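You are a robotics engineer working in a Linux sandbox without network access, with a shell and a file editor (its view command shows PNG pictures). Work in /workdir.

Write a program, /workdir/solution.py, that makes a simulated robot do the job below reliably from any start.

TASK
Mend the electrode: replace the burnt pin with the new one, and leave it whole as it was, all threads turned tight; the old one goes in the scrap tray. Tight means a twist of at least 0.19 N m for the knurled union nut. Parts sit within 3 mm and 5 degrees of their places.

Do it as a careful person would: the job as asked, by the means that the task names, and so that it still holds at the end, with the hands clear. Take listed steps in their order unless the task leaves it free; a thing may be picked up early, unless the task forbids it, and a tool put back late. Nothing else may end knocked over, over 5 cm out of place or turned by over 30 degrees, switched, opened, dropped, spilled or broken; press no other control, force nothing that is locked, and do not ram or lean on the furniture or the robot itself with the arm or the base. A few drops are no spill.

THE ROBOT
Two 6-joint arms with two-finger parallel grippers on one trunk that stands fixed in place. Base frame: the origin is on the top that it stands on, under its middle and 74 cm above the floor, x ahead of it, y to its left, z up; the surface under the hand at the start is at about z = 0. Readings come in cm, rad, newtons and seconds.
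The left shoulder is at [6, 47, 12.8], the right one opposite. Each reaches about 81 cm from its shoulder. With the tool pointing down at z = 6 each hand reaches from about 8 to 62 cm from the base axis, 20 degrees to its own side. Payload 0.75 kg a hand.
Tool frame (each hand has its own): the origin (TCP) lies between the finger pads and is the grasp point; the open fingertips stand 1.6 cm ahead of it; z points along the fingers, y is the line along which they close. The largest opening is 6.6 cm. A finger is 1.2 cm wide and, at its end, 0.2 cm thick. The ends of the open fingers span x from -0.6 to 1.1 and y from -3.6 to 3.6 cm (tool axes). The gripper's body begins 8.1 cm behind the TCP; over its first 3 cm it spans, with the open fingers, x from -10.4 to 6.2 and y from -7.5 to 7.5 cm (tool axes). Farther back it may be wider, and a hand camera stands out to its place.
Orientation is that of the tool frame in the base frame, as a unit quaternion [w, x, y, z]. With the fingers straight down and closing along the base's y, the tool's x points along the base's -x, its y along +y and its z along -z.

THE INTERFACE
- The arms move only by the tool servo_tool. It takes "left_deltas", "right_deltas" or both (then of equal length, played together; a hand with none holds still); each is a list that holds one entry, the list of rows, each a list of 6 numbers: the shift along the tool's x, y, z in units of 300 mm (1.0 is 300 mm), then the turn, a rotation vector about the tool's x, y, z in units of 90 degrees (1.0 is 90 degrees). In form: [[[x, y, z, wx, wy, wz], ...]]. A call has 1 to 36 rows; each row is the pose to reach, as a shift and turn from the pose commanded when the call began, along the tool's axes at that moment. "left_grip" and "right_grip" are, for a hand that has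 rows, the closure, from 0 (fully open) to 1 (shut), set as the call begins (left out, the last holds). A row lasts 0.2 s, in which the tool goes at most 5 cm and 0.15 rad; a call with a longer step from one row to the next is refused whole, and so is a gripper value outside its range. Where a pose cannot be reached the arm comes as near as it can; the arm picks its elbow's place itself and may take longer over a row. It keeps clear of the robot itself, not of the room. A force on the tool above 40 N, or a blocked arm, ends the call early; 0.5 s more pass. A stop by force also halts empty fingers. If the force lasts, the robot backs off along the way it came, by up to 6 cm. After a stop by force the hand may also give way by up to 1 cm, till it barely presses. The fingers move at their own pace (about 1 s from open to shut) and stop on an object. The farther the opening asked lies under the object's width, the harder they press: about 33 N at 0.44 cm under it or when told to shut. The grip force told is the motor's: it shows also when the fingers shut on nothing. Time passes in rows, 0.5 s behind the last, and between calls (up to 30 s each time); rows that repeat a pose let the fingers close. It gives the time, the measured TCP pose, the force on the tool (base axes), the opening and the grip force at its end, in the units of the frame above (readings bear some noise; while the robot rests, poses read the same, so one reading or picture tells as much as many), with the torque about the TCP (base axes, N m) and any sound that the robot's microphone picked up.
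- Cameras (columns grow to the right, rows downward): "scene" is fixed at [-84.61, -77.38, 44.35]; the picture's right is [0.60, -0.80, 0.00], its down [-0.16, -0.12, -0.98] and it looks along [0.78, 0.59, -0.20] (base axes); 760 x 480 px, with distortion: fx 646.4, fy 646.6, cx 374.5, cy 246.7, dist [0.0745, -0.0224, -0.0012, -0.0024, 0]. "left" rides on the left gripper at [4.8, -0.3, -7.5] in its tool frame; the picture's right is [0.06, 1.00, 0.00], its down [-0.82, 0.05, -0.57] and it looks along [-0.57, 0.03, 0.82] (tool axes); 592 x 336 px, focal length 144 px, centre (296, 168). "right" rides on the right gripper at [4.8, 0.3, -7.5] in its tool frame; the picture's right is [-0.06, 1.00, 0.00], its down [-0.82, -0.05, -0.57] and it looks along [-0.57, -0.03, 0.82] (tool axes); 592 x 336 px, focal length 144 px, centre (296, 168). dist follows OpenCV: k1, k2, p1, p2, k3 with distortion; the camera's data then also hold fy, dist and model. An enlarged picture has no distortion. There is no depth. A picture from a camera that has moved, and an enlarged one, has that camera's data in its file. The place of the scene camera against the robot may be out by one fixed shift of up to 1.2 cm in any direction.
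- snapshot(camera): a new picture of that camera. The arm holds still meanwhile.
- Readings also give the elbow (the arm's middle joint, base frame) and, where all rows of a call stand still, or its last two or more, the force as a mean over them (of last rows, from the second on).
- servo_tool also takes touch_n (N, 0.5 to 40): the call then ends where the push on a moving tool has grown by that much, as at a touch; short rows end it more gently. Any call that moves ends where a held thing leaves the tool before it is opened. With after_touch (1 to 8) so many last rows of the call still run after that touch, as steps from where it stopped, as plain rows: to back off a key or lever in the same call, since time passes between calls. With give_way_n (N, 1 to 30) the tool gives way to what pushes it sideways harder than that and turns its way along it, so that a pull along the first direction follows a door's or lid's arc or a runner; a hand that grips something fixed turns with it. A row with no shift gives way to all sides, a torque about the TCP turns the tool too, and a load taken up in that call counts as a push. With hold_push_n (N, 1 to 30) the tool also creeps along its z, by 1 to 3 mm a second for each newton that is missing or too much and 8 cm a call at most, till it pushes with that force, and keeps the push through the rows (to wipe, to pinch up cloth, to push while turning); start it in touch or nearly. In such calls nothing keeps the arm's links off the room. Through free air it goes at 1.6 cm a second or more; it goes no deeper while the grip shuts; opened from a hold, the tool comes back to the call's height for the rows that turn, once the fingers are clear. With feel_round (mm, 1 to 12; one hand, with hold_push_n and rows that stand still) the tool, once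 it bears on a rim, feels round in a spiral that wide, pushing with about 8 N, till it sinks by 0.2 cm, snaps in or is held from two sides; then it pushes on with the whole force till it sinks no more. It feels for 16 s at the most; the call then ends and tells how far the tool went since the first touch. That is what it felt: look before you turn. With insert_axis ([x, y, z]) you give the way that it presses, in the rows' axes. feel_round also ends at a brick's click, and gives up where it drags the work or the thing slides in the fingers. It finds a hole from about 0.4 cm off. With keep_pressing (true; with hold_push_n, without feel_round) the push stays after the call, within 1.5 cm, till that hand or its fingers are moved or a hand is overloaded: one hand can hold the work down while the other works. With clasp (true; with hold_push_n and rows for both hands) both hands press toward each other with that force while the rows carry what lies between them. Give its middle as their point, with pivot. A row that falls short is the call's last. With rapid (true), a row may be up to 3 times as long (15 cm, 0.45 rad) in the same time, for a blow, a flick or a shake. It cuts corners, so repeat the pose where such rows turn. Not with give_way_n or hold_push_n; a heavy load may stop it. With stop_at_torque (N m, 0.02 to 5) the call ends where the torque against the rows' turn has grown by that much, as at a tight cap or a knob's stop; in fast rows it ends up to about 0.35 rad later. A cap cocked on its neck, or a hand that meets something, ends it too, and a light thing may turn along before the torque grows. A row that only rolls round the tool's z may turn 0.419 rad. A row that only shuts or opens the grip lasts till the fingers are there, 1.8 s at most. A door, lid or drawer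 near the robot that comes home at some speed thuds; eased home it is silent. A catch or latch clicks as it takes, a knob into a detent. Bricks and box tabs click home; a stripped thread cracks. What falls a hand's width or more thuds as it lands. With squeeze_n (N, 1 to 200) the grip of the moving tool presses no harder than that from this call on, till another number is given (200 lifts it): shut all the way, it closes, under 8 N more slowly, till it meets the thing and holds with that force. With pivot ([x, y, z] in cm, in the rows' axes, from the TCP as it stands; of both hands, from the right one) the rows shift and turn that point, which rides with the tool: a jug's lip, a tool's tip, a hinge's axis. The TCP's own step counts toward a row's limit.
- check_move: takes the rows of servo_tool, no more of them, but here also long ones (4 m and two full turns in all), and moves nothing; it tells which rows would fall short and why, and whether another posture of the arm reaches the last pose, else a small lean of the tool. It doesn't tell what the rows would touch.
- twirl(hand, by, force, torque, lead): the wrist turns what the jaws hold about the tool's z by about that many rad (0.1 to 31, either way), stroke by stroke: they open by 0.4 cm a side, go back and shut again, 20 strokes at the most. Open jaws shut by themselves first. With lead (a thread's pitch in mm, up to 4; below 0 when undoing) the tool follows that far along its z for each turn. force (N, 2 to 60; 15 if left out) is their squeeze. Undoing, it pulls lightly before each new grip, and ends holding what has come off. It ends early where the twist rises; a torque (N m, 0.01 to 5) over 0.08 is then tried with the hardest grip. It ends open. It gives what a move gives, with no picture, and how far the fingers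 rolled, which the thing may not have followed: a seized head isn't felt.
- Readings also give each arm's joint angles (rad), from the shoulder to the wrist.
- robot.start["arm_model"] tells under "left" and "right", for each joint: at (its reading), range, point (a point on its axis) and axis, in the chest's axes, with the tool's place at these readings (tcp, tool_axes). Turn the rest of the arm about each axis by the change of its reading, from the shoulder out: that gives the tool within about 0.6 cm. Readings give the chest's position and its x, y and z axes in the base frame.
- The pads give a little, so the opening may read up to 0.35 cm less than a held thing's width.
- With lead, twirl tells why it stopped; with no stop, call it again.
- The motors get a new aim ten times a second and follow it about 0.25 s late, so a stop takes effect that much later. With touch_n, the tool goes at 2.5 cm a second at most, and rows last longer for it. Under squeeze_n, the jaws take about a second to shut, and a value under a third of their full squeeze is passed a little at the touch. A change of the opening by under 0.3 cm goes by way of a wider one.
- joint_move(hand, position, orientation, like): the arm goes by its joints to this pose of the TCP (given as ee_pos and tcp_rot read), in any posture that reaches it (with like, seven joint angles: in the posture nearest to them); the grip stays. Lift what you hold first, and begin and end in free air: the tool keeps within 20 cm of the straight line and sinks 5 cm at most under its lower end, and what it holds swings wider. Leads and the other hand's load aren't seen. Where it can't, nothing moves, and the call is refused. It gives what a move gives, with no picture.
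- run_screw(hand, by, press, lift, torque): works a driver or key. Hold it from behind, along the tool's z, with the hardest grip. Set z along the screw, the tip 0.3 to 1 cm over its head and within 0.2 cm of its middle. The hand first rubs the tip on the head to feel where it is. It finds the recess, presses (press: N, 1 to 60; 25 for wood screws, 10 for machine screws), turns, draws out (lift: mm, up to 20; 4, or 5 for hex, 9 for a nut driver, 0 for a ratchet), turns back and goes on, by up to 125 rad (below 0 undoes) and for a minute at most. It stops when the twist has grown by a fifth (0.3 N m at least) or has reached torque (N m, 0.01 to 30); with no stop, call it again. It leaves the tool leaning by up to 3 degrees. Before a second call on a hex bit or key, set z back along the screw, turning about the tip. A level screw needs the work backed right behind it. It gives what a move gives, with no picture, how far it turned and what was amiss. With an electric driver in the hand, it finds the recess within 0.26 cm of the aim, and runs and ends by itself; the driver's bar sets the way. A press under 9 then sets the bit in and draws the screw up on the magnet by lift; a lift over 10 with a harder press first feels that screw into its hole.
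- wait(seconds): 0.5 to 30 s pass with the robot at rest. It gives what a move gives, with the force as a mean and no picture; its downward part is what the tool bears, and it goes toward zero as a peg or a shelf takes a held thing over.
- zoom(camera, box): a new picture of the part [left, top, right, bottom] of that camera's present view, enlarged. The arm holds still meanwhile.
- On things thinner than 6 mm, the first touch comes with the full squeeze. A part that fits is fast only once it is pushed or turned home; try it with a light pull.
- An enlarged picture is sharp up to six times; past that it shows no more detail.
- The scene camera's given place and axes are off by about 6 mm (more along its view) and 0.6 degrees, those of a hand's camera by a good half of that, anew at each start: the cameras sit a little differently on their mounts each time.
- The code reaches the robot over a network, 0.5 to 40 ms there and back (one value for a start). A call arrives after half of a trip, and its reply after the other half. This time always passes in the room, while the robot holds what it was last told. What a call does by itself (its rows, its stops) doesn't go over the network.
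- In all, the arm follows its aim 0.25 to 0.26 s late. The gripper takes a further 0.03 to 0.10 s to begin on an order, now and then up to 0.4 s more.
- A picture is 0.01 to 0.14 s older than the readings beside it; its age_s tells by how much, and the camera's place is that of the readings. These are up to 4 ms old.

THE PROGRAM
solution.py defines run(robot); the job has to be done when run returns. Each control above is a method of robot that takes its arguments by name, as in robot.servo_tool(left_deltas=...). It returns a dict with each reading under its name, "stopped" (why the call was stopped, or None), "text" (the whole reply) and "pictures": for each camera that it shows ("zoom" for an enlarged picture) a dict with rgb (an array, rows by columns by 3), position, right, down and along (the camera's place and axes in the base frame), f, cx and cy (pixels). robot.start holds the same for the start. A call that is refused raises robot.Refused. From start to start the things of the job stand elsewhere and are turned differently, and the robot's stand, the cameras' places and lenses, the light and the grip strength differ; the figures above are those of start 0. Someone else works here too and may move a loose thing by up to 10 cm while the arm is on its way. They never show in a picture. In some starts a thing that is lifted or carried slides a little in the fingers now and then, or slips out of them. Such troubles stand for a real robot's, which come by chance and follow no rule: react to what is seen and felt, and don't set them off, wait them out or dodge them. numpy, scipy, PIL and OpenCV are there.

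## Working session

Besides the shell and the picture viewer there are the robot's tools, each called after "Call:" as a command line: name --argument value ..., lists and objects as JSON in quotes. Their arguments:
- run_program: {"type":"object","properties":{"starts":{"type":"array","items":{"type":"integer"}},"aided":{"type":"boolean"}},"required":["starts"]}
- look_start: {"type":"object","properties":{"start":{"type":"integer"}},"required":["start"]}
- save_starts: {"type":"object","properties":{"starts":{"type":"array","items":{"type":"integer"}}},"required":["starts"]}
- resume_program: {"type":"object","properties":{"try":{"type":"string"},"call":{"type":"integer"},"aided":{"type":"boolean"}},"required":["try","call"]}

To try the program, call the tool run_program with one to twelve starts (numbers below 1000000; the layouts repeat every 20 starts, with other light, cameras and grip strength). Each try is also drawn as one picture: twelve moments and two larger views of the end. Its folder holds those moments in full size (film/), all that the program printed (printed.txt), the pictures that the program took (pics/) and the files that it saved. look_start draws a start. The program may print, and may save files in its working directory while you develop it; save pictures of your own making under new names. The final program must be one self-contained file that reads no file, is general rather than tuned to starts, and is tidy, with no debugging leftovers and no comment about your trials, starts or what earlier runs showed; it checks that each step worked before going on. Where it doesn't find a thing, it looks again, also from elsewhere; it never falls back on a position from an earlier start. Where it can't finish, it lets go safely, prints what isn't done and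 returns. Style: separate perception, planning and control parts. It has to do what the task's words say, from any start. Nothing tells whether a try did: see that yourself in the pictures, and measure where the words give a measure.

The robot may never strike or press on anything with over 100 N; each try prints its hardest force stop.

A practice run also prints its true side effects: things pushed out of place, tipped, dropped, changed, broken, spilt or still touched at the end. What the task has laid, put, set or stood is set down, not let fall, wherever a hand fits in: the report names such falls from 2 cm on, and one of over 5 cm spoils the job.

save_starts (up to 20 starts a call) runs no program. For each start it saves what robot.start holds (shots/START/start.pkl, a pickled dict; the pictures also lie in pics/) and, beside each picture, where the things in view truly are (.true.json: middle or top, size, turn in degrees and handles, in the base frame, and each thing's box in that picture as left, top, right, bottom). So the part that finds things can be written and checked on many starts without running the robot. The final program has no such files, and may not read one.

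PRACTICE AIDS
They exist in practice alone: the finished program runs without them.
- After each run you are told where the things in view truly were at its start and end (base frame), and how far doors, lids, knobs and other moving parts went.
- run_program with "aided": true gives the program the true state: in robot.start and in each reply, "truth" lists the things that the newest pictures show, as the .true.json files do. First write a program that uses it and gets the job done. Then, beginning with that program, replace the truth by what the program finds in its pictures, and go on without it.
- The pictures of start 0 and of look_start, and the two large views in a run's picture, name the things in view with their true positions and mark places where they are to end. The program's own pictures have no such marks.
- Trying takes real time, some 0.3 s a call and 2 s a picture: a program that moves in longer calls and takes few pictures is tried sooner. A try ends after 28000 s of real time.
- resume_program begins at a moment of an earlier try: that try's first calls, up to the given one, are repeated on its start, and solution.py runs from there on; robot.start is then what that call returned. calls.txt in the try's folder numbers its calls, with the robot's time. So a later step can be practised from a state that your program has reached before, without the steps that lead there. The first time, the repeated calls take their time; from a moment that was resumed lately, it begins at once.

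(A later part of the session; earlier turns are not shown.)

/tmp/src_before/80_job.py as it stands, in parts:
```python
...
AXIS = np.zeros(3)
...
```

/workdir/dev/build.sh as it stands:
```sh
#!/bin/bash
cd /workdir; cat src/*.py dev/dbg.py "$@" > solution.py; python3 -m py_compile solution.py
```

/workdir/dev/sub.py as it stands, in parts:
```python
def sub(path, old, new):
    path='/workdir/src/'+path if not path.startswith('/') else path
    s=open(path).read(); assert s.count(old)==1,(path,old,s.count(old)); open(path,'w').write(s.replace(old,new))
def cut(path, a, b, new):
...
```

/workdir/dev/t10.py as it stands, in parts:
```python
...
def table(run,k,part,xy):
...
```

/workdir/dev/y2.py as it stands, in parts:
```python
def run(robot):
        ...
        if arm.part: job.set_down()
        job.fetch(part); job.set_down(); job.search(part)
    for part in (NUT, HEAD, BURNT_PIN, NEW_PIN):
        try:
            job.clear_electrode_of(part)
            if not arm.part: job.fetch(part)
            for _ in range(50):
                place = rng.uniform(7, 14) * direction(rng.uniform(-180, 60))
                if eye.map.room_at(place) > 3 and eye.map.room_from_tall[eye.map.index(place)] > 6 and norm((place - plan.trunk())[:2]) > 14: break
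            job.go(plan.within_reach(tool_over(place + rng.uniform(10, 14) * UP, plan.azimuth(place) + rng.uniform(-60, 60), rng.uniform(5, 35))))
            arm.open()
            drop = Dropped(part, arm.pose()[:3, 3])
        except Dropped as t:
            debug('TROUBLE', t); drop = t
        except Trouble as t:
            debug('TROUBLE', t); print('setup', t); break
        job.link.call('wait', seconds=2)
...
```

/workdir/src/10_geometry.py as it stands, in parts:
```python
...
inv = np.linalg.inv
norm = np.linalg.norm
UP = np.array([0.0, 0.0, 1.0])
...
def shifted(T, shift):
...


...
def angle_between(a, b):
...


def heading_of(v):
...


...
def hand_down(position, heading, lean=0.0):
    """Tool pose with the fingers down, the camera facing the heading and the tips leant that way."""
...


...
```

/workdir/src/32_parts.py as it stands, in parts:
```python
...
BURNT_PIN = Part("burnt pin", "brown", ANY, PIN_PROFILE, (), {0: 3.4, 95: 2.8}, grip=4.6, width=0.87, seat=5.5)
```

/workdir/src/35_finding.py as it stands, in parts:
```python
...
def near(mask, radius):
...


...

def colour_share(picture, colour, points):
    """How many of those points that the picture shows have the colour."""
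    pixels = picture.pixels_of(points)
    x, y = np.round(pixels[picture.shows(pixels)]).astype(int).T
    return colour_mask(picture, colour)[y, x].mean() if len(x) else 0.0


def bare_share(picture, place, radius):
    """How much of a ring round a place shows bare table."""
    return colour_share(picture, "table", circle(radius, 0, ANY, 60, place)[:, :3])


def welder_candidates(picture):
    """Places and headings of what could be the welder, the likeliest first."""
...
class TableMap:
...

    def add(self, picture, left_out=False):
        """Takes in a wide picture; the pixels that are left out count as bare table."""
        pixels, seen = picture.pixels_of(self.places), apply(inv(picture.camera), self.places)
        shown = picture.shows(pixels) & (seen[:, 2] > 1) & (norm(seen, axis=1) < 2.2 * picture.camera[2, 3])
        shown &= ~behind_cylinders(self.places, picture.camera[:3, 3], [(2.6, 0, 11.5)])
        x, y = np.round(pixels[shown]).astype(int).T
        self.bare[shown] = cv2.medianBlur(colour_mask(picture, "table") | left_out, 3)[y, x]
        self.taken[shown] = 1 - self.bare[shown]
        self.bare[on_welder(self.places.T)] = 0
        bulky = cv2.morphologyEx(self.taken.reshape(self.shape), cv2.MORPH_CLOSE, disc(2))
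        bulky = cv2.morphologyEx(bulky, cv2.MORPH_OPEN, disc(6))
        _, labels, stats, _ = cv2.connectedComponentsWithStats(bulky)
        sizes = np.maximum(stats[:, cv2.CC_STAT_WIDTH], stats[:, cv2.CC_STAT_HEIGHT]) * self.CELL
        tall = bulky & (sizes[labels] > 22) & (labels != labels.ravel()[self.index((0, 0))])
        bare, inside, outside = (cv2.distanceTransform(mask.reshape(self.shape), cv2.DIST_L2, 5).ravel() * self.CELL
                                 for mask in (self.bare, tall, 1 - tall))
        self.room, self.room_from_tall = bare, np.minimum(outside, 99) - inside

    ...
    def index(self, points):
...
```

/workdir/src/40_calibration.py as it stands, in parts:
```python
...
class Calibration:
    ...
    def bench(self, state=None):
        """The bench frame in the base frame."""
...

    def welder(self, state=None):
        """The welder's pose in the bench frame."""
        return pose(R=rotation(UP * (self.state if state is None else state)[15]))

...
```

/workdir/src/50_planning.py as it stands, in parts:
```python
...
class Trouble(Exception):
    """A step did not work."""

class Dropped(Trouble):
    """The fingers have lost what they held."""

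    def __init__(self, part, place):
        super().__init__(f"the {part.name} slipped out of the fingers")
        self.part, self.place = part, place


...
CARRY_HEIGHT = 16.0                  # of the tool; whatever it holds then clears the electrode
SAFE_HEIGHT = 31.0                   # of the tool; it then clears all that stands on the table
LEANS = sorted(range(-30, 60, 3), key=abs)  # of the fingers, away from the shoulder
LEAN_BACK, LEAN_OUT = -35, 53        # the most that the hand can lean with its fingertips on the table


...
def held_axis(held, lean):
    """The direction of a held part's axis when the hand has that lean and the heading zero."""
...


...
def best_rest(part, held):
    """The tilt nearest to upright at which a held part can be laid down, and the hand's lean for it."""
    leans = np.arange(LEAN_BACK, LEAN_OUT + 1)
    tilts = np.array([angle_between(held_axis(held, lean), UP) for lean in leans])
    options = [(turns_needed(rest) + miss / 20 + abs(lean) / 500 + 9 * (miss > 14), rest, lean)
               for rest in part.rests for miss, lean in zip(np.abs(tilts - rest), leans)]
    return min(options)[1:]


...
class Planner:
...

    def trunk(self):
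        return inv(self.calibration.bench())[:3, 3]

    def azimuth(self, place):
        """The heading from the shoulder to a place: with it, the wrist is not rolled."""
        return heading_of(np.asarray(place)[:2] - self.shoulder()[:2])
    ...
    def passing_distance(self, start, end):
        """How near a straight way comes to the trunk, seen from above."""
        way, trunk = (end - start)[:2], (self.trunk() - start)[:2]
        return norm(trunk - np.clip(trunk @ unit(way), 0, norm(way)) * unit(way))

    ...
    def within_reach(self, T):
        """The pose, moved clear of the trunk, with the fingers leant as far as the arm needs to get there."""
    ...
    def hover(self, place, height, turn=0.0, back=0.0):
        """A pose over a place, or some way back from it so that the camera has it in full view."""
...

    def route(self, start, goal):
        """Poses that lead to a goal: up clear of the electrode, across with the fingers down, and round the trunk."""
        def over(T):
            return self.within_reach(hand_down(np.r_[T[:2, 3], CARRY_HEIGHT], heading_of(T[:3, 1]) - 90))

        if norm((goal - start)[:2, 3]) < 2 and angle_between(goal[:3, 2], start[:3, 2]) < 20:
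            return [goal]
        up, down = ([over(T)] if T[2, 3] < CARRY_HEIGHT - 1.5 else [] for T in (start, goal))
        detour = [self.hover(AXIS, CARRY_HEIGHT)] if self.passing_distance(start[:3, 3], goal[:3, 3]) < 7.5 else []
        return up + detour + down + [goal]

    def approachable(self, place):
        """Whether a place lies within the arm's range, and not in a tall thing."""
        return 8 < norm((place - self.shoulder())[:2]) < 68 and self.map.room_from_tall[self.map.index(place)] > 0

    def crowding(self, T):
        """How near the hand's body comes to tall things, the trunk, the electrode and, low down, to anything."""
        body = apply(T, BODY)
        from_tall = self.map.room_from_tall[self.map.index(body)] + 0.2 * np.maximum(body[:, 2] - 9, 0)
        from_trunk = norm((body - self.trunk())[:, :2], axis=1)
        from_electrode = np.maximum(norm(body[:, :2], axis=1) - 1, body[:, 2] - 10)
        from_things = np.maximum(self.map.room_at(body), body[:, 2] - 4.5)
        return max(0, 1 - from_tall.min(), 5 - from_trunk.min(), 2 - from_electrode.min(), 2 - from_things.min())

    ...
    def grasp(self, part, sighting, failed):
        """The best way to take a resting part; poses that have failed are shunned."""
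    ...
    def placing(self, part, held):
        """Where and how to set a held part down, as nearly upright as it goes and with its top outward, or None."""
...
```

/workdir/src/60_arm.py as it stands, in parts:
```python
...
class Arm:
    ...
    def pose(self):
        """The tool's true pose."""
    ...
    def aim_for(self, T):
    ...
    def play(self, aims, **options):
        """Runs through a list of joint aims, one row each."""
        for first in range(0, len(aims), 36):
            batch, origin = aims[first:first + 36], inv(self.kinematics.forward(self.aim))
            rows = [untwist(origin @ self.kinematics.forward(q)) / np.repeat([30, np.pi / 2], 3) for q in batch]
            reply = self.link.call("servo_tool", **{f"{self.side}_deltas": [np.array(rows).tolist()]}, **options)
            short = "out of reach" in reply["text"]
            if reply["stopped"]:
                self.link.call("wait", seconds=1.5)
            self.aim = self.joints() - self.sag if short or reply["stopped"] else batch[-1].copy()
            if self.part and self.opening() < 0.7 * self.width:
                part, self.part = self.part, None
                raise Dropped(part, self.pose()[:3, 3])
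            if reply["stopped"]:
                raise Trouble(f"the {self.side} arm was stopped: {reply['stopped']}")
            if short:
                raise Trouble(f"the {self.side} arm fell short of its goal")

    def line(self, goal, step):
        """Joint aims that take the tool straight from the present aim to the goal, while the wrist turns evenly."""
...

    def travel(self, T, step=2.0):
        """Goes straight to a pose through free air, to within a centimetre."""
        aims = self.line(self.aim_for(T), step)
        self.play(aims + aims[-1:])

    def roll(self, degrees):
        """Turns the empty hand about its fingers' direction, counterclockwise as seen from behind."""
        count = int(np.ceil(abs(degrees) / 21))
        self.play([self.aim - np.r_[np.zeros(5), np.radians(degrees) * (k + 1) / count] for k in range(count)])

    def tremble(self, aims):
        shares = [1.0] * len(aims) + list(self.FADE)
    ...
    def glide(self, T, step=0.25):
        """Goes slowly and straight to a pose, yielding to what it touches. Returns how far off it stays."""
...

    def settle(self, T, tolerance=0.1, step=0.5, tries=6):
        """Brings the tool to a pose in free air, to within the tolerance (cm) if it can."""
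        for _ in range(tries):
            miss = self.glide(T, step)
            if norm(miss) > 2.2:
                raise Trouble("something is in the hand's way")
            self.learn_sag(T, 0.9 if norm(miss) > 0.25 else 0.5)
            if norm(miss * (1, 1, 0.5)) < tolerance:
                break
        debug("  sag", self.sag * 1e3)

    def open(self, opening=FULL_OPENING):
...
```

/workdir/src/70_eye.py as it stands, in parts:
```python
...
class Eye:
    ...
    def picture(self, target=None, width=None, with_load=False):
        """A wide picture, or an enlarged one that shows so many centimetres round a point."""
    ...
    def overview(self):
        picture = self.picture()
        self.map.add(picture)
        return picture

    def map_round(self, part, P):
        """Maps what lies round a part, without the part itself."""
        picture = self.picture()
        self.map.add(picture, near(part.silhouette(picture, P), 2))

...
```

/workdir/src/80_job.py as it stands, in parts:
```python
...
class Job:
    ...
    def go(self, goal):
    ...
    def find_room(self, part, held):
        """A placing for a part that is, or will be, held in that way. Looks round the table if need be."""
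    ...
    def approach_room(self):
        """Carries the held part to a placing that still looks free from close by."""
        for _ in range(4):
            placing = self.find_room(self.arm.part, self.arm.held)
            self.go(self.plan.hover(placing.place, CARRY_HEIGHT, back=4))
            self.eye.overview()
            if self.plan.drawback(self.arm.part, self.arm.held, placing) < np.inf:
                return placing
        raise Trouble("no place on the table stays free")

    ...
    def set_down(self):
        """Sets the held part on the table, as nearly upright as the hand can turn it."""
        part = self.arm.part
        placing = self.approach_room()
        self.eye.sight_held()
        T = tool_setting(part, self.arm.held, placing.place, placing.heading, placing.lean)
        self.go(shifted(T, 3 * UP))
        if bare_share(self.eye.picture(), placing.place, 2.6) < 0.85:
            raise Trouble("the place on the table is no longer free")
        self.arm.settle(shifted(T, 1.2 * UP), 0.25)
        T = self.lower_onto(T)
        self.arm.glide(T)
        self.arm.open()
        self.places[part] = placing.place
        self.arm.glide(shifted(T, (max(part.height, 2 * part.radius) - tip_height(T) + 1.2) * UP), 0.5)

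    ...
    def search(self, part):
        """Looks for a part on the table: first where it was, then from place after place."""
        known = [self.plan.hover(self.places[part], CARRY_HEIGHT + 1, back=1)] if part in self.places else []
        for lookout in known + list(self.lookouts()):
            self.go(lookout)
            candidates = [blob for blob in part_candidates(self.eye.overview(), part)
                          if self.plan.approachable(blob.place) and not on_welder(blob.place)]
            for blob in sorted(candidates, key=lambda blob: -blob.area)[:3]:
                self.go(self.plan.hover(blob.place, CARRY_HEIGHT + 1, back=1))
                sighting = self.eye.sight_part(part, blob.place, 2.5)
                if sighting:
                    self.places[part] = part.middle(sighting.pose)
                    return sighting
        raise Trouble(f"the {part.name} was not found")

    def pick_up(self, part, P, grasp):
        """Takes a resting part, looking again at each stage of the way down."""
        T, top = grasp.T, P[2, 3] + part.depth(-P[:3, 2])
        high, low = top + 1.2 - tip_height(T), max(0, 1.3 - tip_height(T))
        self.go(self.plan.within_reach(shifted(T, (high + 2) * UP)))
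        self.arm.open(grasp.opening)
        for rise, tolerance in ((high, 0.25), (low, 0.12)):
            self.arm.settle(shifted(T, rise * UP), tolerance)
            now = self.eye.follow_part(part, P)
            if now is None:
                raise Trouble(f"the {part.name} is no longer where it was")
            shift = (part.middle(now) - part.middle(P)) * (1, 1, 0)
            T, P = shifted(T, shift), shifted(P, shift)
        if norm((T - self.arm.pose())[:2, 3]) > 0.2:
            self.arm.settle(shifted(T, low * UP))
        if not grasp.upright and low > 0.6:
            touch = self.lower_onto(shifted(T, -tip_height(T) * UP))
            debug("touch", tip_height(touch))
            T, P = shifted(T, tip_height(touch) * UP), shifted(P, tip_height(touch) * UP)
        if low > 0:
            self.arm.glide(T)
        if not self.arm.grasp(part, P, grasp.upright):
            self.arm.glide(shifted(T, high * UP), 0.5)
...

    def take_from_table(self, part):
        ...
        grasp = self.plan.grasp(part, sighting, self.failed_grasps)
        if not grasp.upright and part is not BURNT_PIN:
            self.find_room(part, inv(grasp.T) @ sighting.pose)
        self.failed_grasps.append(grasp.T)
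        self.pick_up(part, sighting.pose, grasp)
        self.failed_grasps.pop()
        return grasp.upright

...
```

View /tmp/m1.png

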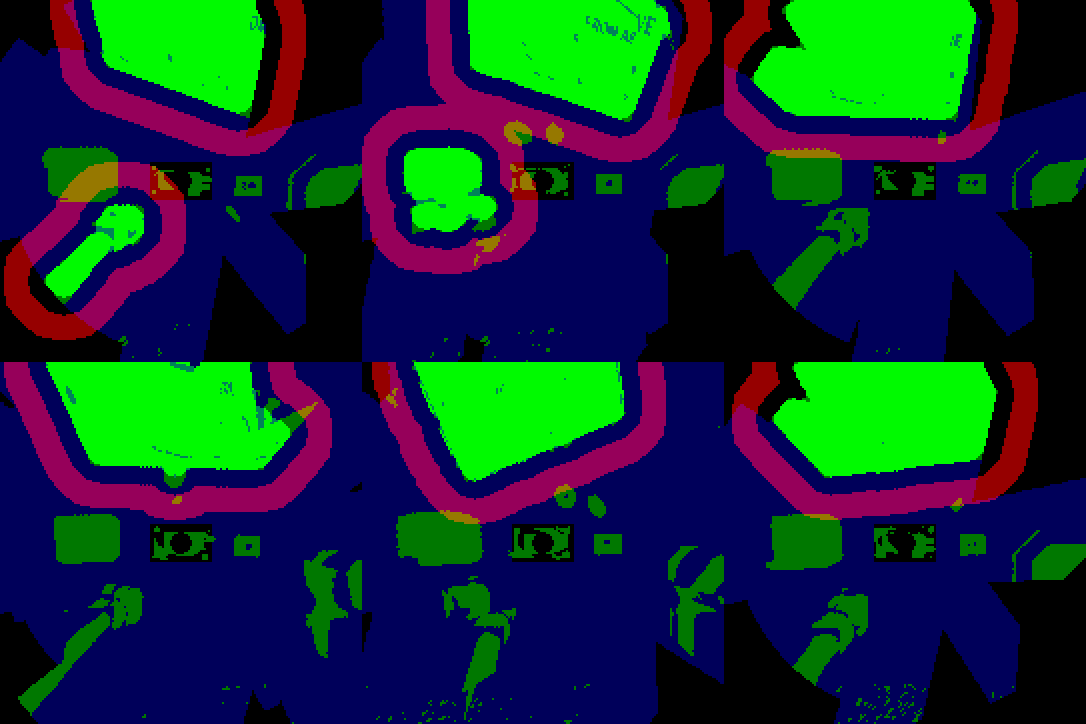

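```bash
cd /workdir && cat dev/sub.py && cat > /tmp/e1.py <<'EOF'
exec(open('/workdir/dev/sub.py').read())
P='src/50_planning.py'
sub(P,'''class Dropped(Trouble):''','''class FellShort(Trouble):
    """The arm ended a move early, as it could not take a pose on the way."""


class Dropped(Trouble):''')
sub(P,'''LEAN_BACK, LEAN_OUT = -35, 53        # the most that the hand can lean with its fingertips on the table
''','''LEAN_BACK = -35                      # the most that the hand can lean back with its fingertips on the table
SETTING_LEANS = [*range(LEAN_BACK, 27), *range(49, 54)]  # between these two ranges the wrist would be straight
''')
sub(P,'''    leans = np.arange(LEAN_BACK, LEAN_OUT + 1)
    tilts = np.array([angle_between(held_axis(held, lean), UP) for lean in leans])
''','''    tilts = np.array([angle_between(held_axis(held, lean), UP) for lean in SETTING_LEANS])
''')
sub(P,'zip(np.abs(tilts - rest), leans)]','zip(np.abs(tilts - rest), SETTING_LEANS)]')
cut(P,'    def route(self, start, goal):','    def approachable','''    def clear_height(self, *places):
        """How high the tool has to go along some places for the hand to clear the tall things near them."""
        way = np.vstack([np.linspace(a, b, 30) for a, b in zip(places, places[1:] + places[-1:])])
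        room = self.map.room_from_tall[self.map.index(way)].min()
        return CARRY_HEIGHT if room > 11 else BODY_CLEAR_HEIGHT if room > 4.5 else SAFE_HEIGHT + 1

    def close_view(self, place, back):
        """A pose for a close look at a place on the table."""
        return self.hover(place, np.clip(self.clear_height(place), CARRY_HEIGHT + 1, BODY_CLEAR_HEIGHT), back=back)

    def route(self, start, goal):
        """Poses that lead to a goal: up clear of all things, across with the fingers down, and round the trunk."""
        def over(T):
            return self.within_reach(hand_down(np.r_[T[:2, 3], height], heading_of(T[:3, 1]) - 90))

        if norm((goal - start)[:2, 3]) < 2 and angle_between(goal[:3, 2], start[:3, 2]) < 20:
            return [goal]
        detour = [AXIS] if self.passing_distance(start[:3, 3], goal[:3, 3]) < 7.5 else []
        height = self.clear_height(start[:3, 3], *detour, goal[:3, 3])
        up, down = ([over(T)] if T[2, 3] < height - 1.0 else [] for T in (start, goal))
        return up + [self.hover(place, height) for place in detour] + down + [goal]

''')
sub(P,'''SAFE_HEIGHT = 31.0 ''','''BODY_CLEAR_HEIGHT = 19.5             # of the tool; the gripper's body then clears all that stands on the table
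SAFE_HEIGHT = 31.0 ''')
sub(P,'of the tool; it then clears all that stands on the table','of the tool; the fingers then clear it too')
sub(P,'body[:, 2] - 10)','body[:, 2] - 10.5)')
sub(P,'2 - from_electrode.min(), 2 - from_things.min())','4 - 2 * from_electrode.min(), 2 - from_things.min())')
A='src/60_arm.py'
sub(A,'raise Trouble(f"the {self.side} arm fell short of its goal")','raise FellShort(f"the {self.side} arm fell short of its goal")')
cut(A,'    def travel(self','    def roll','''    def travel(self, T, step=2.0):
        """Goes straight to a pose through free air, to within a centimetre or two."""
        for tries_left in (2, 1, 0):
            aims = self.line(self.aim_for(T), step)
            try:
                return self.play(aims + aims[-1:])
            except FellShort:
                if not tries_left and norm((self.pose() - T)[:3, 3]) > 2.5:
                    raise

''')
sub(A,'''step=0.5, tries=6):
        """Brings the tool to a pose in free air, to within the tolerance (cm) if it can."""
        for _ in range(tries):
            miss = self.glide(T, step)
            if norm(miss) > 2.2:''','''blocked=2.2):
        """Brings the tool to a pose in free air, to within the tolerance (cm) if it can."""
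        for _ in range(6):
            miss = self.glide(T, 0.5)
            if norm(miss) > blocked:''')
J='src/80_job.py'
sub(J,'self.go(self.plan.hover(placing.place, CARRY_HEIGHT, back=4))','self.go(self.plan.close_view(placing.place, back=4))')
sub(J,'[self.plan.hover(self.places[part], CARRY_HEIGHT + 1, back=1)]','[self.plan.close_view(self.places[part], back=1)]')
sub(J,'self.go(self.plan.hover(blob.place, CARRY_HEIGHT + 1, back=1))','self.go(self.plan.close_view(blob.place, back=1))')
sub(J,'''        for rise, tolerance in ((high, 0.25), (low, 0.12)):
            self.arm.settle(shifted(T, rise * UP), tolerance)''','''        for rise, tolerance, blocked in ((high, 0.25, 2.2), (low, 0.12, 1.1)):
            self.arm.settle(shifted(T, rise * UP), tolerance, blocked)''')
sub(J,'''        if not grasp.upright and part is not BURNT_PIN:
            self.find_room(part, inv(grasp.T) @ sighting.pose)
        self.failed_grasps.append(grasp.T)
''','''        self.failed_grasps.append(grasp.T)
        if not grasp.upright and part is not BURNT_PIN:
            self.find_room(part, inv(grasp.T) @ sighting.pose)
''')
sub(J,'if bare_share(self.eye.picture(), placing.place, 2.6) < 0.85:','if bare_share(self.eye.picture(), placing.place, 2.6, unseen=1.0) < 0.85:')
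F='src/35_finding.py'
sub(F,'def colour_share(picture, colour, points):','def colour_share(picture, colour, points, unseen=0.0):')
sub(F,'.mean() if len(x) else 0.0','.mean() if len(x) > 3 else unseen')
sub(F,'def bare_share(picture, place, radius):','def bare_share(picture, place, radius, unseen=0.0):')
sub(F,'60, place)[:, :3])\n\n\ndef welder_cand','60, place)[:, :3], unseen)\n\n\ndef welder_cand')
sub(F,'''    def add(self, picture, left_out=False):
        """Takes in a wide picture; the pixels that are left out count as bare table."""''','''    def add(self, picture, trunk, left_out=False):
        """Takes in a wide picture; the pixels that are left out count as bare table.

        Whatever covers much of the table is taken as tall, but for the welder and the robot's trunk.
        """''')
sub(F,'(labels != labels.ravel()[self.index((0, 0))])','~np.isin(labels, labels.ravel()[self.index([AXIS, trunk])])')
E='src/70_eye.py'
sub(E,'self.map.add(picture)','self.map.add(picture, self.calibration.trunk())')
sub(E,'self.map.add(picture, near(','self.map.add(picture, self.calibration.trunk(), near(')
sub('src/40_calibration.py','''    def welder(self, state=None):''','''    def trunk(self):
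        """The place of the robot's trunk in the bench frame."""
        return inv(self.bench())[:3, 3]

    def welder(self, state=None):''')
sub(P,'''    def trunk(self):
        return inv(self.calibration.bench())[:3, 3]

''','')
s=open('/workdir/'+P).read().replace('self.trunk()','self.calibration.trunk()'); open('/workdir/'+P,'w').write(s)
EOF
python3 /tmp/e1.py && sed -i 's/plan.trunk()/plan.calibration.trunk()/' dev/y2.py && grep -n 'settle(' src/*.py && dev/build.sh && awk 'length>120' src/*.py | cut -c1-80
```

```text
def sub(path, old, new):
    path='/workdir/src/'+path if not path.startswith('/') else path
    s=open(path).read(); assert s.count(old)==1,(path,old,s.count(old)); open(path,'w').write(s.replace(old,new))
def cut(path, a, b, new):
    path='/workdir/src/'+path if not path.startswith('/') else path
    s=open(path).read(); assert s.count(a)==1,(path,a,s.count(a)); i=s.index(a); j=s.index(b,i+1) if b else len(s); open(path,'w').write(s[:i]+new+s[j:])Traceback (most recent call last):
  File "/tmp/e1.py", line 3, in <module>
    sub(P,'''class Dropped(Trouble):''','''class FellShort(Trouble):
    ~~~^^^^^^^^^^^^^^^^^^^^^^^^^^^^^^^^^^^^^^^^^^^^^^^^^^^^^^^^^^^^^
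        """The arm ended a move early, as it could not take a pose on the way."""
        ^^^^^^^^^^^^^^^^^^^^^^^^^^^^^^^^^^^^^^^^^^^^^^^^^^^^^^^^^^^^^^^^^^^^^^^^^
    
    
    
    
    class Dropped(Trouble):''')
    ^^^^^^^^^^^^^^^^^^^^^^^^^^^
  File "<string>", line 3, in sub
FileNotFoundError: [Errno 2] No such file or directory: '/workdir/src/src/50_planning.py'
```

```bash
cd /workdir && sed -i "s#'src/#'#g; s#'/workdir/'+P#'/workdir/src/'+P#g" /tmp/e1.py && python3 /tmp/e1.py && sed -i 's/plan.trunk()/plan.calibration.trunk()/' dev/y2.py && grep -n 'settle(' src/*.py && dev/build.sh && awk 'length>120' src/*.py | cut -c1-80; cat src/20_edges.py src/30_models.py
```

```text
src/60_arm.py:141:    def settle(self, T, tolerance=0.1, blocked=2.2):
src/80_job.py:106:        self.arm.settle(shifted(T, 2 * UP), 0.2)
src/80_job.py:107:        self.arm.settle(T)
src/80_job.py:117:        self.arm.settle(self.nut_grip(level, turn), 0.15)
src/80_job.py:131:        self.arm.settle(shifted(self.nut_grip(level, first), 2.5 * UP), 0.25)
src/80_job.py:185:        self.arm.settle(shifted(T, 1.2 * UP), 0.25)
src/80_job.py:216:            self.arm.settle(shifted(T, rise * UP), tolerance, blocked)
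src/80_job.py:223:            self.arm.settle(shifted(T, low * UP))
src/80_job.py:281:        self.arm.settle(shifted(T, 1.4 * UP), 0.3)
src/80_job.py:312:        self.arm.settle(self.over_axis(clear), 0.08)
        return fit_outline(picture, inv(picture.camera) @ pose(height * UP), out
        debug("grasp", cost, grasp.T[:3, 3], "turn", wrap(heading_of(grasp.T[:3,
        from_shoulder, from_trunk = (norm((places - point)[:, :2], axis=1) for p
            debug("screw", turned, "twist", twist, "lag", (self.arm.joints() - s


# --------------------------------------------------------------------------------------------------
# Perception: pictures, and fitting outlines to their edges
# --------------------------------------------------------------------------------------------------

# What the inside of an outline has more of than its outside: brightness, redness, yellowness.
BRIGHT, DARK, RED, GREY, YELLOW, ANY = (1, 0, 0), (-1, 0, 0), (0, 1, 0), (0, -1, 0), (0, 0, 1), (0, 0, 0)


class Picture:
    """A picture with its pinhole data. Reported is the camera's pose as the robot gives it; camera is
    its true pose in the bench frame, and table the tones of the bare table, once these are known."""

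    def __init__(self, data):
        self.rgb = np.asarray(data["rgb"])[..., :3]
        self.height, self.width = self.rgb.shape[:2]
        self.f, self.centre = float(data["f"]), np.array([data["cx"], data["cy"]]) - 0.5
        u, _, v = np.linalg.svd(np.array([data["right"], data["down"], data["along"]], float).T)
        self.reported = pose(data["position"], u @ v)
        log = np.log(cv2.GaussianBlur(self.rgb.astype(np.float32), (0, 0), 0.8) + 12)
        self.tones = np.dstack([log.mean(2), 2 * (log[..., 0] - log[..., 1]), log[..., 1] - log[..., 2]])
        self.masked = np.zeros((self.height, self.width), np.uint8)
        self.camera, self.table = self.reported, None

    def project(self, points):
        """Pixels of points given in the camera's frame."""
        return points[..., :2] / np.maximum(points[..., 2:], 0.1) * self.f + self.centre

    def rays(self, pixels):
        flat = (np.asarray(pixels, float) - self.centre) / self.f
        return np.concatenate([flat, np.ones_like(flat[..., :1])], -1)

    def on_level(self, pixels, height):
        """Where the pixels' rays meet a level plane."""
        rays = self.rays(pixels) @ self.camera[:3, :3].T
        return self.camera[:3, 3] + rays * (height - self.camera[2, 3]) / np.minimum(rays[..., 2:], -1e-3)

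    def pixels_of(self, points):
        """Pixels of points given in the bench frame."""
        return self.project(apply(inv(self.camera), points))

    def sample(self, pixels, image=None):
        grid = np.asarray(pixels, np.float32)
        return cv2.remap(self.tones if image is None else image, grid[..., 0], grid[..., 1],
                         cv2.INTER_LINEAR, borderMode=cv2.BORDER_REPLICATE)

    def shows(self, pixels):
        x, y = np.round(np.clip(pixels, -9, 9999)).astype(int).T
        inside = (x > 2) & (x < self.width - 3) & (y > 2) & (y < self.height - 3)
        inside[inside] = self.masked[y[inside], x[inside]] == 0
        return inside

    def mask(self, points, margin=4):
        """Keeps the fits off whatever these points (camera frame) enclose."""
        hull = cv2.convexHull(np.round(self.project(points)).astype(np.int32))
        cv2.fillConvexPoly(self.masked, hull, 1)
        cv2.polylines(self.masked, [hull], True, 1, 2 * margin)


# An outline is an array of rows: point, tangent, outward direction, contrast (three numbers each).

def segment(a, b, outward, contrast, count):
    a, b = np.array(a, float), np.array(b, float)
    points = a + np.linspace(0.08, 0.92, count)[:, None] * (b - a)
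    return np.c_[points, np.tile(np.r_[unit(b - a), outward, contrast], (count, 1))]


def circle(radius, z, contrast, count=40, centre=(0, 0)):
    angle = (np.arange(count) + 0.5) * 2 * np.pi / count
    x, y, zero = np.cos(angle), np.sin(angle), np.zeros(count)
    return np.c_[radius * x + centre[0], radius * y + centre[1], zero + z, -y, x, zero, x, y, zero,
                 np.tile(contrast, (count, 1))]


def behind_cylinders(points, eye, cylinders):
    """Which points the upright cylinders (radius, foot, top) round the z axis hide from the eye."""
    hidden, way = np.zeros(len(points), bool), eye - points
    rise = np.where(np.abs(way[:, 2]) < 1e-6, 1e-6, way[:, 2])
    nearest = -(points[:, :2] * way[:, :2]).sum(1) / ((way[:, :2] ** 2).sum(1) + 1e-9)
    for radius, foot, top in cylinders:
        first, last = np.sort(np.clip((np.array([[foot], [top]]) - points[:, 2]) / rise, 0, 1), axis=0)
        closest = points[:, :2] + np.clip(nearest, first, last)[:, None] * way[:, :2]
        hidden |= (norm(closest, axis=1) < radius) & (last - first > 1e-4)
    return hidden


def behind_box(points, eye, low, high):
    way = eye - points + 1e-9
    a, b = (np.array(low) - points) / way, (np.array(high) - points) / way
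    return np.maximum(np.minimum(a, b).max(1), 1e-4) < np.maximum(a, b).min(1)


def project_outline(picture, T, outline):
    """Pixels and outward normals of an outline whose frame has the pose T in the camera's."""
    pixels, ahead, out = (picture.project(apply(T, outline[:, :3] + 0.01 * step))
                          for step in (0, outline[:, 3:6], outline[:, 6:9]))
    tangent = ahead - pixels
    normal = np.c_[-tangent[:, 1], tangent[:, 0]] / (norm(tangent, axis=1)[:, None] + 1e-12)
    return pixels, normal * np.where((normal * (out - pixels)).sum(1) < 0, -1, 1)[:, None]


def find_edges(picture, pixels, normals, contrast, reach):
    """The clearest edge of the right contrast within reach along each normal, and where there is one."""
    steps = np.arange(-reach - 2.0, reach + 3.0)
    across = pixels[:, None] + steps[None, :, None] * normals[:, None]
    tangent = np.c_[normals[:, 1], -normals[:, 0]][:, None]
    profile = sum(picture.sample(across + k * tangent) for k in (-1.5, 0, 1.5)) / 3
    slope = (profile[:, :-2] - profile[:, 2:]) / 2
    signed = np.abs(contrast).sum(1)[:, None] > 0
    strength = np.where(signed, (slope * contrast[:, None]).sum(2), norm(slope, axis=2))
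    before, middle, after, steps = strength[:, :-2], strength[:, 1:-1], strength[:, 2:], steps[2:-2]
    merit = np.minimum(middle, 0.12) * np.exp(-0.5 * (steps / (0.7 * reach)) ** 2)
    merit[(middle < before) | (middle <= after) | (middle < 0.015)] = 0
    best = (np.arange(len(pixels)), merit.argmax(1))
    bend = np.minimum(before[best] - 2 * middle[best] + after[best], -1e-6)
    offset = steps[best[1]] + np.clip(0.5 * (before[best] - after[best]) / bend, -0.5, 0.5)
    return pixels + offset[:, None] * normals, merit[best] > 0


def visible_outline(picture, T, model):
    outline = model(inv(T)[:3, 3])
    pixels, normals = project_outline(picture, T, outline)
    shown = picture.shows(pixels)
    return outline[shown], pixels[shown], normals[shown]


def slide_outline(picture, T, model, reach, variants=(np.eye(4),)):
    """Coarse search: turns the view of a model, in its variants, to where its outline meets most edges."""
    tones = cv2.GaussianBlur(picture.tones, (0, 0), 1.5) * np.float32(1 / 8)
    slopes = [np.pad(cv2.Sobel(tones, -1, dx, 1 - dx) * (picture.masked == 0)[..., None],
                     ((reach, reach), (reach, reach), (0, 0))) for dx in (1, 0)]
    best = (-np.inf, T)
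    for variant in variants:
        outline, pixels, normals = visible_outline(picture, T @ variant, model)
        score = np.zeros((reach + 1, reach + 1))
        for (x, y), normal, contrast in zip(np.round(pixels).astype(int), normals, outline[:, 9:]):
            window = np.s_[y:y + 2 * reach + 1:2, x:x + 2 * reach + 1:2]
            slope = slopes[0][window] * normal[0] + slopes[1][window] * normal[1]
            score += np.clip(-slope @ contrast if contrast.any() else norm(slope, axis=2) - 0.01, -0.03, 0.03)
        if len(outline) and score.max() > best[0]:
            row, column = np.unravel_index(score.argmax(), score.shape)
            middle = pixels.mean(0)
            turn = turn_onto(picture.rays(middle), picture.rays(middle + 2 * np.array([column, row]) - reach))
            best = (score.max(), pose(R=turn) @ T @ variant)
    return best[1]


@dataclass
class Fit:
    """A model's pose in the camera's frame, how well the edges fix it, and the share of them found."""
    T: np.ndarray
    information: np.ndarray
    share: float
    count: int


def fit_outline(picture, T, model, spread, reaches=(10, 6, 4, 3), expected=None):
    """Fits a model's pose to the edges. It stays near the expected pose within the spread (cm, rad)."""
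    expected = T if expected is None else expected
    prior, information, share, count = np.diag(np.asarray(spread, float) ** -2), np.zeros((6, 6)), 0.0, 0
    for reach in reaches:
        outline, pixels, normals = visible_outline(picture, T, model)
        if len(outline) < 8:
            return Fit(T, np.zeros((6, 6)), 0.0, 0)
        edges, found = find_edges(picture, pixels, normals, outline[:, 9:], reach)
        points, edges, normals = outline[found, :3], edges[found], normals[found]
        for _ in range(4):
            seen = apply(T, points)
            miss = ((picture.project(seen) - edges) * normals).sum(1)
            pull = np.c_[normals, -(normals * seen[:, :2]).sum(1) / seen[:, 2]] * (picture.f / seen[:, 2:])
            pull = pull @ T[:3, :3]
            J = np.c_[pull, np.cross(points, pull)]
            weight = 1 / (1 + (miss / (0.25 * reach)) ** 2)
            information = J.T @ (J * weight[:, None])
            gradient = J.T @ (weight * miss) + prior @ untwist(inv(expected) @ T)
            T = T @ twist(-np.linalg.solve(information + prior, gradient))
        count = int((np.abs(miss) < np.maximum(1.0, 0.06 * picture.f / seen[:, 2])).sum())
        share = count / len(outline)
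    return Fit(T, information, share, count)


# --------------------------------------------------------------------------------------------------
# Perception: what the things look like
# --------------------------------------------------------------------------------------------------

def finger_outline(opening):
    """Both fingertips in the tool's frame."""
    rows = []
    for side in (-1, 1):
        near, far = (np.array([x, side * (opening / 2 - 0.02), 1.6]) for x in (0.86, -0.145))
        outer = near + (0, side * 0.16, 0)
        rows += [segment(near, far, (0, -side, 0), DARK, 10),
                 segment(far, far + (-0.72, side * 0.21, -2), (0, -side, 0), DARK, 12),
                 segment(outer, outer + (0.37, side * 0.94, -2), (1, 0, 0), DARK, 12)]
    return np.vstack(rows)


def finger_hulls(opening):
    """For each finger, points in the tool's frame that enclose it."""
    shape = np.array([[0.9, -0.05, 1.65], [-0.2, -0.05, 1.65], [0.9, 0.25, 1.65], [1.7, 2.6, -3.0],
                      [-1.9, 0.3, -3.0], [1.7, 9.0, -3.0], [-3.0, 0.3, -7.0], [0.0, 9.0, -7.0]])
    return [(shape + (0, opening / 2, 0)) * (1, side, 1) for side in (-1, 1)]


def top_outline(half, top, bevel, eye, contrast, count, near_sides):
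    """The upper edges of a box with bevelled edges; those of the sides that face the eye only on request."""
    rows = [np.zeros((0, 12))]
    for axis in (0, 1):
        for side in (-1, 1):
            outward, along = side * np.eye(3)[axis], np.eye(3)[1 - axis] * (half[1 - axis] - bevel)
            middle = outward * (half[axis] - bevel) + (0, 0, top - bevel)
            if near_sides or side * eye[axis] < half[axis]:
                rim = unit(np.cross(along, eye - middle))
                middle = middle + bevel * (rim * np.sign(rim @ outward) if side * eye[axis] < half[axis] else outward)
                rows.append(segment(middle - along, middle + along, outward, contrast, count))
    return np.vstack(rows)


def welder_outline(eye):
    plate = top_outline((4.2, 7.5), 1.0, 0.17, eye, BRIGHT, 24, True)
    block = top_outline((2.16, 4.45), 3.98, 0.07, eye, RED, 24, False)
    washers = np.vstack([circle(0.642, 4.07, GREY, 16, (0, y)) for y in (-3.19, 3.19)])
    way = eye - washers[:, :3]
    rows = np.vstack([plate, block, washers[(washers[:, 6:9] * way).sum(1) > -0.35 * way[:, 2]]])
    points = rows[:, :3]
    hidden = behind_cylinders(points, eye, [(1.6, 4, 7), (2.25, 6.7, 9.3), (1.3, 8, 9.7), (0.7, 9, 11.2)])
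    hidden |= behind_box(points, eye, (-2.05, -4.35, 1.1), (2.05, 4.35, 3.9))
    hidden |= behind_box(points, eye, (-1.5, -7.2, 1.8), (1.5, -4.6, 3.1))
    return rows[~hidden]


def assembled_outline(eye):
    nut, head = circle(2.044, 8.64, ANY), circle(1.198, 9.62, ANY, 32)
    rows = np.vstack([nut[nut[:, 6:9] @ eye < 0], head])
    return np.vstack([welder_outline(eye), rows[~behind_cylinders(rows[:, :3], eye, [(1.15, 8, 9.6), (0.7, 9, 11.2)])]])
```

```bash
cd /workdir
dev/build.sh
```

```text
(no output)
```

Call:
run_program --starts '[82,86,90,91,94,95,129,130,131,132]' --aided true

```text
start 82: the program ran to its end; ended at 780 s after 372 calls; force stops 0; side effects: none; picture: runs/026_start82/film.png
truly, at the start (base frame, cm): new pin middle [22.8, -8.3, 2.9], turned 165.0 degrees; electrode head middle [13.0, -10.0, 8.4], turned -90.0 degrees; knurled union nut middle [13.0, -10.0, 7.7], turned -90.0 degrees; burnt pin middle [13.0, -10.0, 8.4], turned -90.0 degrees; leaflet middle [40.8, -8.4, 13.3], turned -91.0 degrees; pin stand middle [12.5, -26.5, 1.0], turned -90.0 degrees
truly, at the end (base frame, cm): new pin middle [13.0, -10.0, 8.4], turned 176.0 degrees; electrode head middle [13.0, -10.0, 8.4], turned -95.0 degrees; knurled union nut middle [13.0, -10.0, 7.7], turned -122.0 degrees; burnt pin middle [14.1, 11.0, 1.1], turned 29.0 degrees; scrap tray top [13.5, 12.5, 0.4], turned -87.0 degrees; pin stand middle [12.5, -26.5, 1.0], turned -90.0 degrees; leaflet middle [40.8, -8.4, 13.3], turned -91.0 degrees; scrap tray middle [13.5, 12.5, 1.5], turned -87.0 degrees
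Trouble: the union nut slipped out of the fingers.
The union nut is tight: the wrist read 0.52 N m.
The electrode is mended.

start 86: the program ran to its end; ended at 1580 s after 721 calls; force stops 0; side effects: none; picture: runs/026_start86/film.png
truly, at the start (base frame, cm): new pin middle [21.6, -22.5, 2.9], turned -117.0 degrees; electrode head middle [13.0, -10.0, 8.4], turned -90.0 degrees; knurled union nut middle [13.0, -10.0, 7.7], turned -90.0 degrees; burnt pin middle [13.0, -10.0, 8.4], turned -90.0 degrees; scrap tray top [13.5, 12.5, 0.4], turned -87.0 degrees; leaflet middle [40.9, -10.7, 13.3], turned -84.0 degrees; pin stand middle [12.5, -26.5, 1.0], turned -90.0 degrees
truly, at the end (base frame, cm): new pin middle [13.0, -10.0, 8.4], turned -91.0 degrees; electrode head middle [13.0, -10.0, 8.4], turned 14.0 degrees; knurled union nut middle [13.0, -10.0, 7.7], turned -130.0 degrees; burnt pin middle [13.1, 10.5, 1.1], turned 4.0 degrees; scrap tray top [13.5, 12.5, 0.4], turned -87.0 degrees; pin stand middle [12.5, -26.5, 1.0], turned -90.0 degrees; leaflet middle [40.9, -10.7, 13.3], turned -84.0 degrees; scrap tray middle [13.5, 12.5, 1.5], turned -87.0 degrees
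Trouble: the union nut does not take its thread.
The union nut is tight: the wrist read 0.52 N m.
The electrode is mended.

start 90: the program ran to its end; ended at 803 s after 376 calls; force stops 0; side effects: none; picture: runs/026_start90/film.png
truly, at the start (base frame, cm): new pin middle [24.4, -2.4, 2.9], turned -67.0 degrees; electrode head middle [18.0, -10.0, 8.4], turned -90.0 degrees; knurled union nut middle [18.0, -10.0, 7.7], turned -90.0 degrees; burnt pin middle [18.0, -10.0, 8.4], turned -90.0 degrees; scrap tray top [18.5, 12.5, 0.4], turned -87.0 degrees; leaflet middle [44.2, -3.2, 13.3], turned -105.0 degrees; scrap tray middle [18.5, 12.5, 1.5], turned -87.0 degrees; pin stand middle [17.5, -26.5, 1.0], turned -90.0 degrees
truly, at the end (base frame, cm): new pin middle [18.0, -10.0, 8.4], turned -61.0 degrees; electrode head middle [18.0, -10.0, 8.4], turned -90.0 degrees; knurled union nut middle [18.0, -10.0, 7.7], turned -121.0 degrees; burnt pin middle [19.0, 10.3, 1.1], turned 156.0 degrees; scrap tray top [18.5, 12.5, 0.4], turned -87.0 degrees; pin stand middle [17.5, -26.5, 1.0], turned -90.0 degrees; leaflet middle [44.2, -3.2, 13.3], turned -105.0 degrees; scrap tray middle [18.5, 12.5, 1.5], turned -87.0 degrees
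The union nut is tight: the wrist read 0.46 N m.
The electrode is mended.

start 91: the program ran to its end; ended at 910 s after 424 calls; force stops 0; side effects: none; picture: runs/026_start91/film.png
truly, at the start (base frame, cm): new pin middle [17.2, -23.5, 2.9], turned -100.0 degrees; electrode head middle [13.0, 0.0, 8.4], turned -90.0 degrees; knurled union nut middle [13.0, 0.0, 7.7], turned -90.0 degrees; burnt pin middle [13.0, 0.0, 8.4], turned -90.0 degrees; scrap tray top [13.5, 22.5, 0.4], turned -87.0 degrees; leaflet middle [38.1, 12.8, 13.3], turned -95.0 degrees; pin stand middle [12.5, -16.5, 1.0], turned -90.0 degrees; scrap tray middle [13.5, 22.5, 1.5], turned -87.0 degrees
truly, at the end (base frame, cm): new pin middle [13.0, 0.0, 8.4], turned -86.0 degrees; electrode head middle [13.0, 0.0, 8.4], turned -88.0 degrees; knurled union nut middle [13.0, 0.0, 7.7], turned 53.0 degrees; burnt pin middle [13.5, 20.4, 1.1], turned 9.0 degrees; scrap tray top [13.5, 22.5, 0.4], turned -87.0 degrees; pin stand middle [12.5, -16.5, 1.0], turned -90.0 degrees; leaflet middle [38.1, 12.8, 13.3], turned -95.0 degrees; scrap tray middle [13.5, 22.5, 1.5], turned -87.0 degrees
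The union nut is tight: the wrist read 0.58 N m.
The electrode is mended.

start 94: the program ran to its end; ended at 873 s after 420 calls; force stops 0; side effects: none; picture: runs/026_start94/film.png
truly, at the start (base frame, cm): new pin middle [6.1, 8.6, 2.9], turned 3.0 degrees; electrode head middle [13.0, 0.0, 8.4], turned -90.0 degrees; knurled union nut middle [13.0, 0.0, 7.7], turned -90.0 degrees; burnt pin middle [13.0, 0.0, 8.4], turned -90.0 degrees; scrap tray top [13.5, 22.5, 0.4], turned -87.0 degrees; scrap tray middle [13.5, 22.5, 1.5], turned -87.0 degrees
truly, at the end (base frame, cm): new pin middle [13.0, 0.0, 8.4], turned 25.0 degrees; electrode head middle [13.0, 0.0, 8.4], turned -73.0 degrees; knurled union nut middle [13.0, 0.0, 7.7], turned 52.0 degrees; burnt pin middle [13.0, 20.6, 1.1], turned 37.0 degrees; scrap tray top [13.5, 22.5, 0.4], turned -87.0 degrees; pin stand middle [12.5, -16.5, 1.0], turned -90.0 degrees; scrap tray middle [13.5, 22.5, 1.5], turned -87.0 degrees; leaflet middle [47.1, -10.6, 13.3], turned -79.0 degrees
Trouble: the fingers did not get the electrode head.
Trouble: the fingers did not get the electrode head.
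The union nut is tight: the wrist read 0.63 N m.
The electrode is mended.

start 95: the program ran to its end; ended at 765 s after 359 calls; force stops 0; side effects: none; picture: runs/026_start95/film.png
truly, at the start (base frame, cm): new pin middle [22.8, -15.7, 2.9], turned -69.0 degrees; electrode head middle [13.0, -10.0, 8.4], turned -90.0 degrees; knurled union nut middle [13.0, -10.0, 7.7], turned -90.0 degrees; burnt pin middle [13.0, -10.0, 8.4], turned -90.0 degrees; pin stand middle [12.5, -26.5, 1.0], turned -90.0 degrees; leaflet middle [45.8, -6.7, 13.3], turned -100.0 degrees
truly, at the end (base frame, cm): new pin middle [13.0, -10.0, 8.4], turned -45.0 degrees; electrode head middle [13.0, -10.0, 8.4], turned -4.0 degrees; knurled union nut middle [13.0, -10.0, 7.7], turned 63.0 degrees; burnt pin middle [13.3, 10.3, 1.1], turned 14.0 degrees; scrap tray top [13.5, 12.5, 0.4], turned -87.0 degrees; pin stand middle [12.5, -26.5, 1.0], turned -90.0 degrees; scrap tray middle [13.5, 12.5, 1.5], turned -87.0 degrees; leaflet middle [45.8, -6.7, 13.3], turned -100.0 degrees
The union nut is tight: the wrist read 0.47 N m.
The electrode is mended.

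start 129: the program ran to its end; ended at 816 s after 386 calls; force stops 0; side effects: none; picture: runs/026_start129/film.png
truly, at the start (base frame, cm): new pin middle [7.5, -16.7, 2.9], turned -116.0 degrees; electrode head middle [23.0, -10.0, 8.4], turned -90.0 degrees; knurled union nut middle [23.0, -10.0, 7.7], turned -90.0 degrees; burnt pin middle [23.0, -10.0, 8.4], turned -90.0 degrees; scrap tray top [23.5, 12.5, 0.4], turned -87.0 degrees; scrap tray middle [23.5, 12.5, 1.5], turned -87.0 degrees; leaflet middle [56.0, -1.8, 13.3], turned -91.0 degrees; pin stand middle [22.5, -26.5, 1.0], turned -90.0 degrees
truly, at the end (base frame, cm): new pin middle [23.0, -10.0, 8.4], turned -138.0 degrees; electrode head middle [23.0, -10.0, 8.4], turned -16.0 degrees; knurled union nut middle [23.0, -10.0, 7.7], turned 48.0 degrees; burnt pin middle [22.5, 10.8, 1.1], turned -15.0 degrees; scrap tray top [23.5, 12.5, 0.4], turned -87.0 degrees; pin stand middle [22.5, -26.5, 1.0], turned -90.0 degrees; scrap tray middle [23.5, 12.5, 1.5], turned -87.0 degrees; leaflet middle [56.0, -1.8, 13.3], turned -91.0 degrees
The union nut is tight: the wrist read 0.60 N m.
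The electrode is mended.

start 130: the program ran to its end; ended at 796 s after 374 calls; force stops 0; side effects: none; picture: runs/026_start130/film.png
truly, at the start (base frame, cm): new pin middle [24.4, -2.3, 2.9], turned -67.0 degrees; electrode head middle [18.0, -10.0, 8.4], turned -90.0 degrees; knurled union nut middle [18.0, -10.0, 7.7], turned -90.0 degrees; burnt pin middle [18.0, -10.0, 8.4], turned -90.0 degrees; scrap tray top [18.5, 12.5, 0.4], turned -87.0 degrees; leaflet middle [44.2, -3.2, 13.3], turned -105.0 degrees; scrap tray middle [18.5, 12.5, 1.5], turned -87.0 degrees; pin stand middle [17.5, -26.5, 1.0], turned -90.0 degrees
truly, at the end (base frame, cm): new pin middle [18.0, -10.0, 8.4], turned -63.0 degrees; electrode head middle [18.0, -10.0, 8.4], turned -71.0 degrees; knurled union nut middle [18.0, -10.0, 7.7], turned 57.0 degrees; burnt pin middle [18.9, 10.6, 1.1], turned 159.0 degrees; scrap tray top [18.5, 12.5, 0.4], turned -87.0 degrees; pin stand middle [17.5, -26.5, 1.0], turned -90.0 degrees; leaflet middle [44.2, -3.2, 13.3], turned -105.0 degrees; scrap tray middle [18.5, 12.5, 1.5], turned -87.0 degrees
The union nut is tight: the wrist read 0.70 N m.
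The electrode is mended.

start 131: the program ran to its end; ended at 969 s after 458 calls; force stops 0; side effects: none; picture: runs/026_start131/film.png
truly, at the start (base frame, cm): new pin middle [17.1, -23.5, 2.9], turned -100.0 degrees; electrode head middle [13.0, 0.0, 8.4], turned -90.0 degrees; knurled union nut middle [13.0, 0.0, 7.7], turned -90.0 degrees; burnt pin middle [13.0, 0.0, 8.4], turned -90.0 degrees; leaflet middle [38.1, 12.8, 13.3], turned -95.0 degrees; scrap tray middle [13.5, 22.5, 1.5], turned -87.0 degrees; pin stand middle [12.5, -16.5, 1.0], turned -90.0 degrees
truly, at the end (base frame, cm): new pin middle [13.0, 0.0, 8.4], turned -93.0 degrees; electrode head middle [13.0, 0.0, 8.4], turned -17.0 degrees; knurled union nut middle [13.0, 0.0, 7.7], turned 39.0 degrees; burnt pin middle [13.3, 20.2, 1.1], turned 17.0 degrees; scrap tray top [13.5, 22.5, 0.4], turned -87.0 degrees; pin stand middle [12.5, -16.5, 1.0], turned -90.0 degrees; leaflet middle [38.1, 12.8, 13.3], turned -95.0 degrees; scrap tray middle [13.5, 22.5, 1.5], turned -87.0 degrees
Trouble: the electrode head slipped out of the fingers.
Trouble: the union nut is no longer where it was.
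The union nut is tight: the wrist read 0.46 N m.
The electrode is mended.

start 132: the program ran to its end; ended at 947 s after 440 calls; force stops 0; side effects: none; picture: runs/026_start132/film.png
truly, at the start (base frame, cm): new pin middle [8.0, -26.1, 2.9], turned 164.0 degrees; electrode head middle [23.0, 0.0, 8.4], turned -90.0 degrees; knurled union nut middle [23.0, 0.0, 7.7], turned -90.0 degrees; burnt pin middle [23.0, 0.0, 8.4], turned -90.0 degrees; scrap tray top [23.5, 22.5, 0.4], turned -87.0 degrees; leaflet middle [47.7, -12.4, 13.3], turned -82.0 degrees; pin stand middle [22.5, -16.5, 1.0], turned -90.0 degrees; scrap tray middle [23.5, 22.5, 1.5], turned -87.0 degrees
truly, at the end (base frame, cm): new pin middle [23.0, 0.0, 8.4], turned 150.0 degrees; electrode head middle [23.0, 0.0, 8.4], turned 169.0 degrees; knurled union nut middle [23.0, 0.0, 7.7], turned 40.0 degrees; burnt pin middle [23.6, 20.4, 1.1], turned 37.0 degrees; scrap tray top [23.5, 22.5, 0.4], turned -87.0 degrees; pin stand middle [22.5, -16.5, 1.0], turned -90.0 degrees; leaflet middle [47.7, -12.4, 13.3], turned -82.0 degrees; scrap tray middle [23.5, 22.5, 1.5], turned -87.0 degrees
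Trouble: the electrode head slipped out of the fingers.
The union nut is tight: the wrist read 0.46 N m.
The electrode is mended.
```

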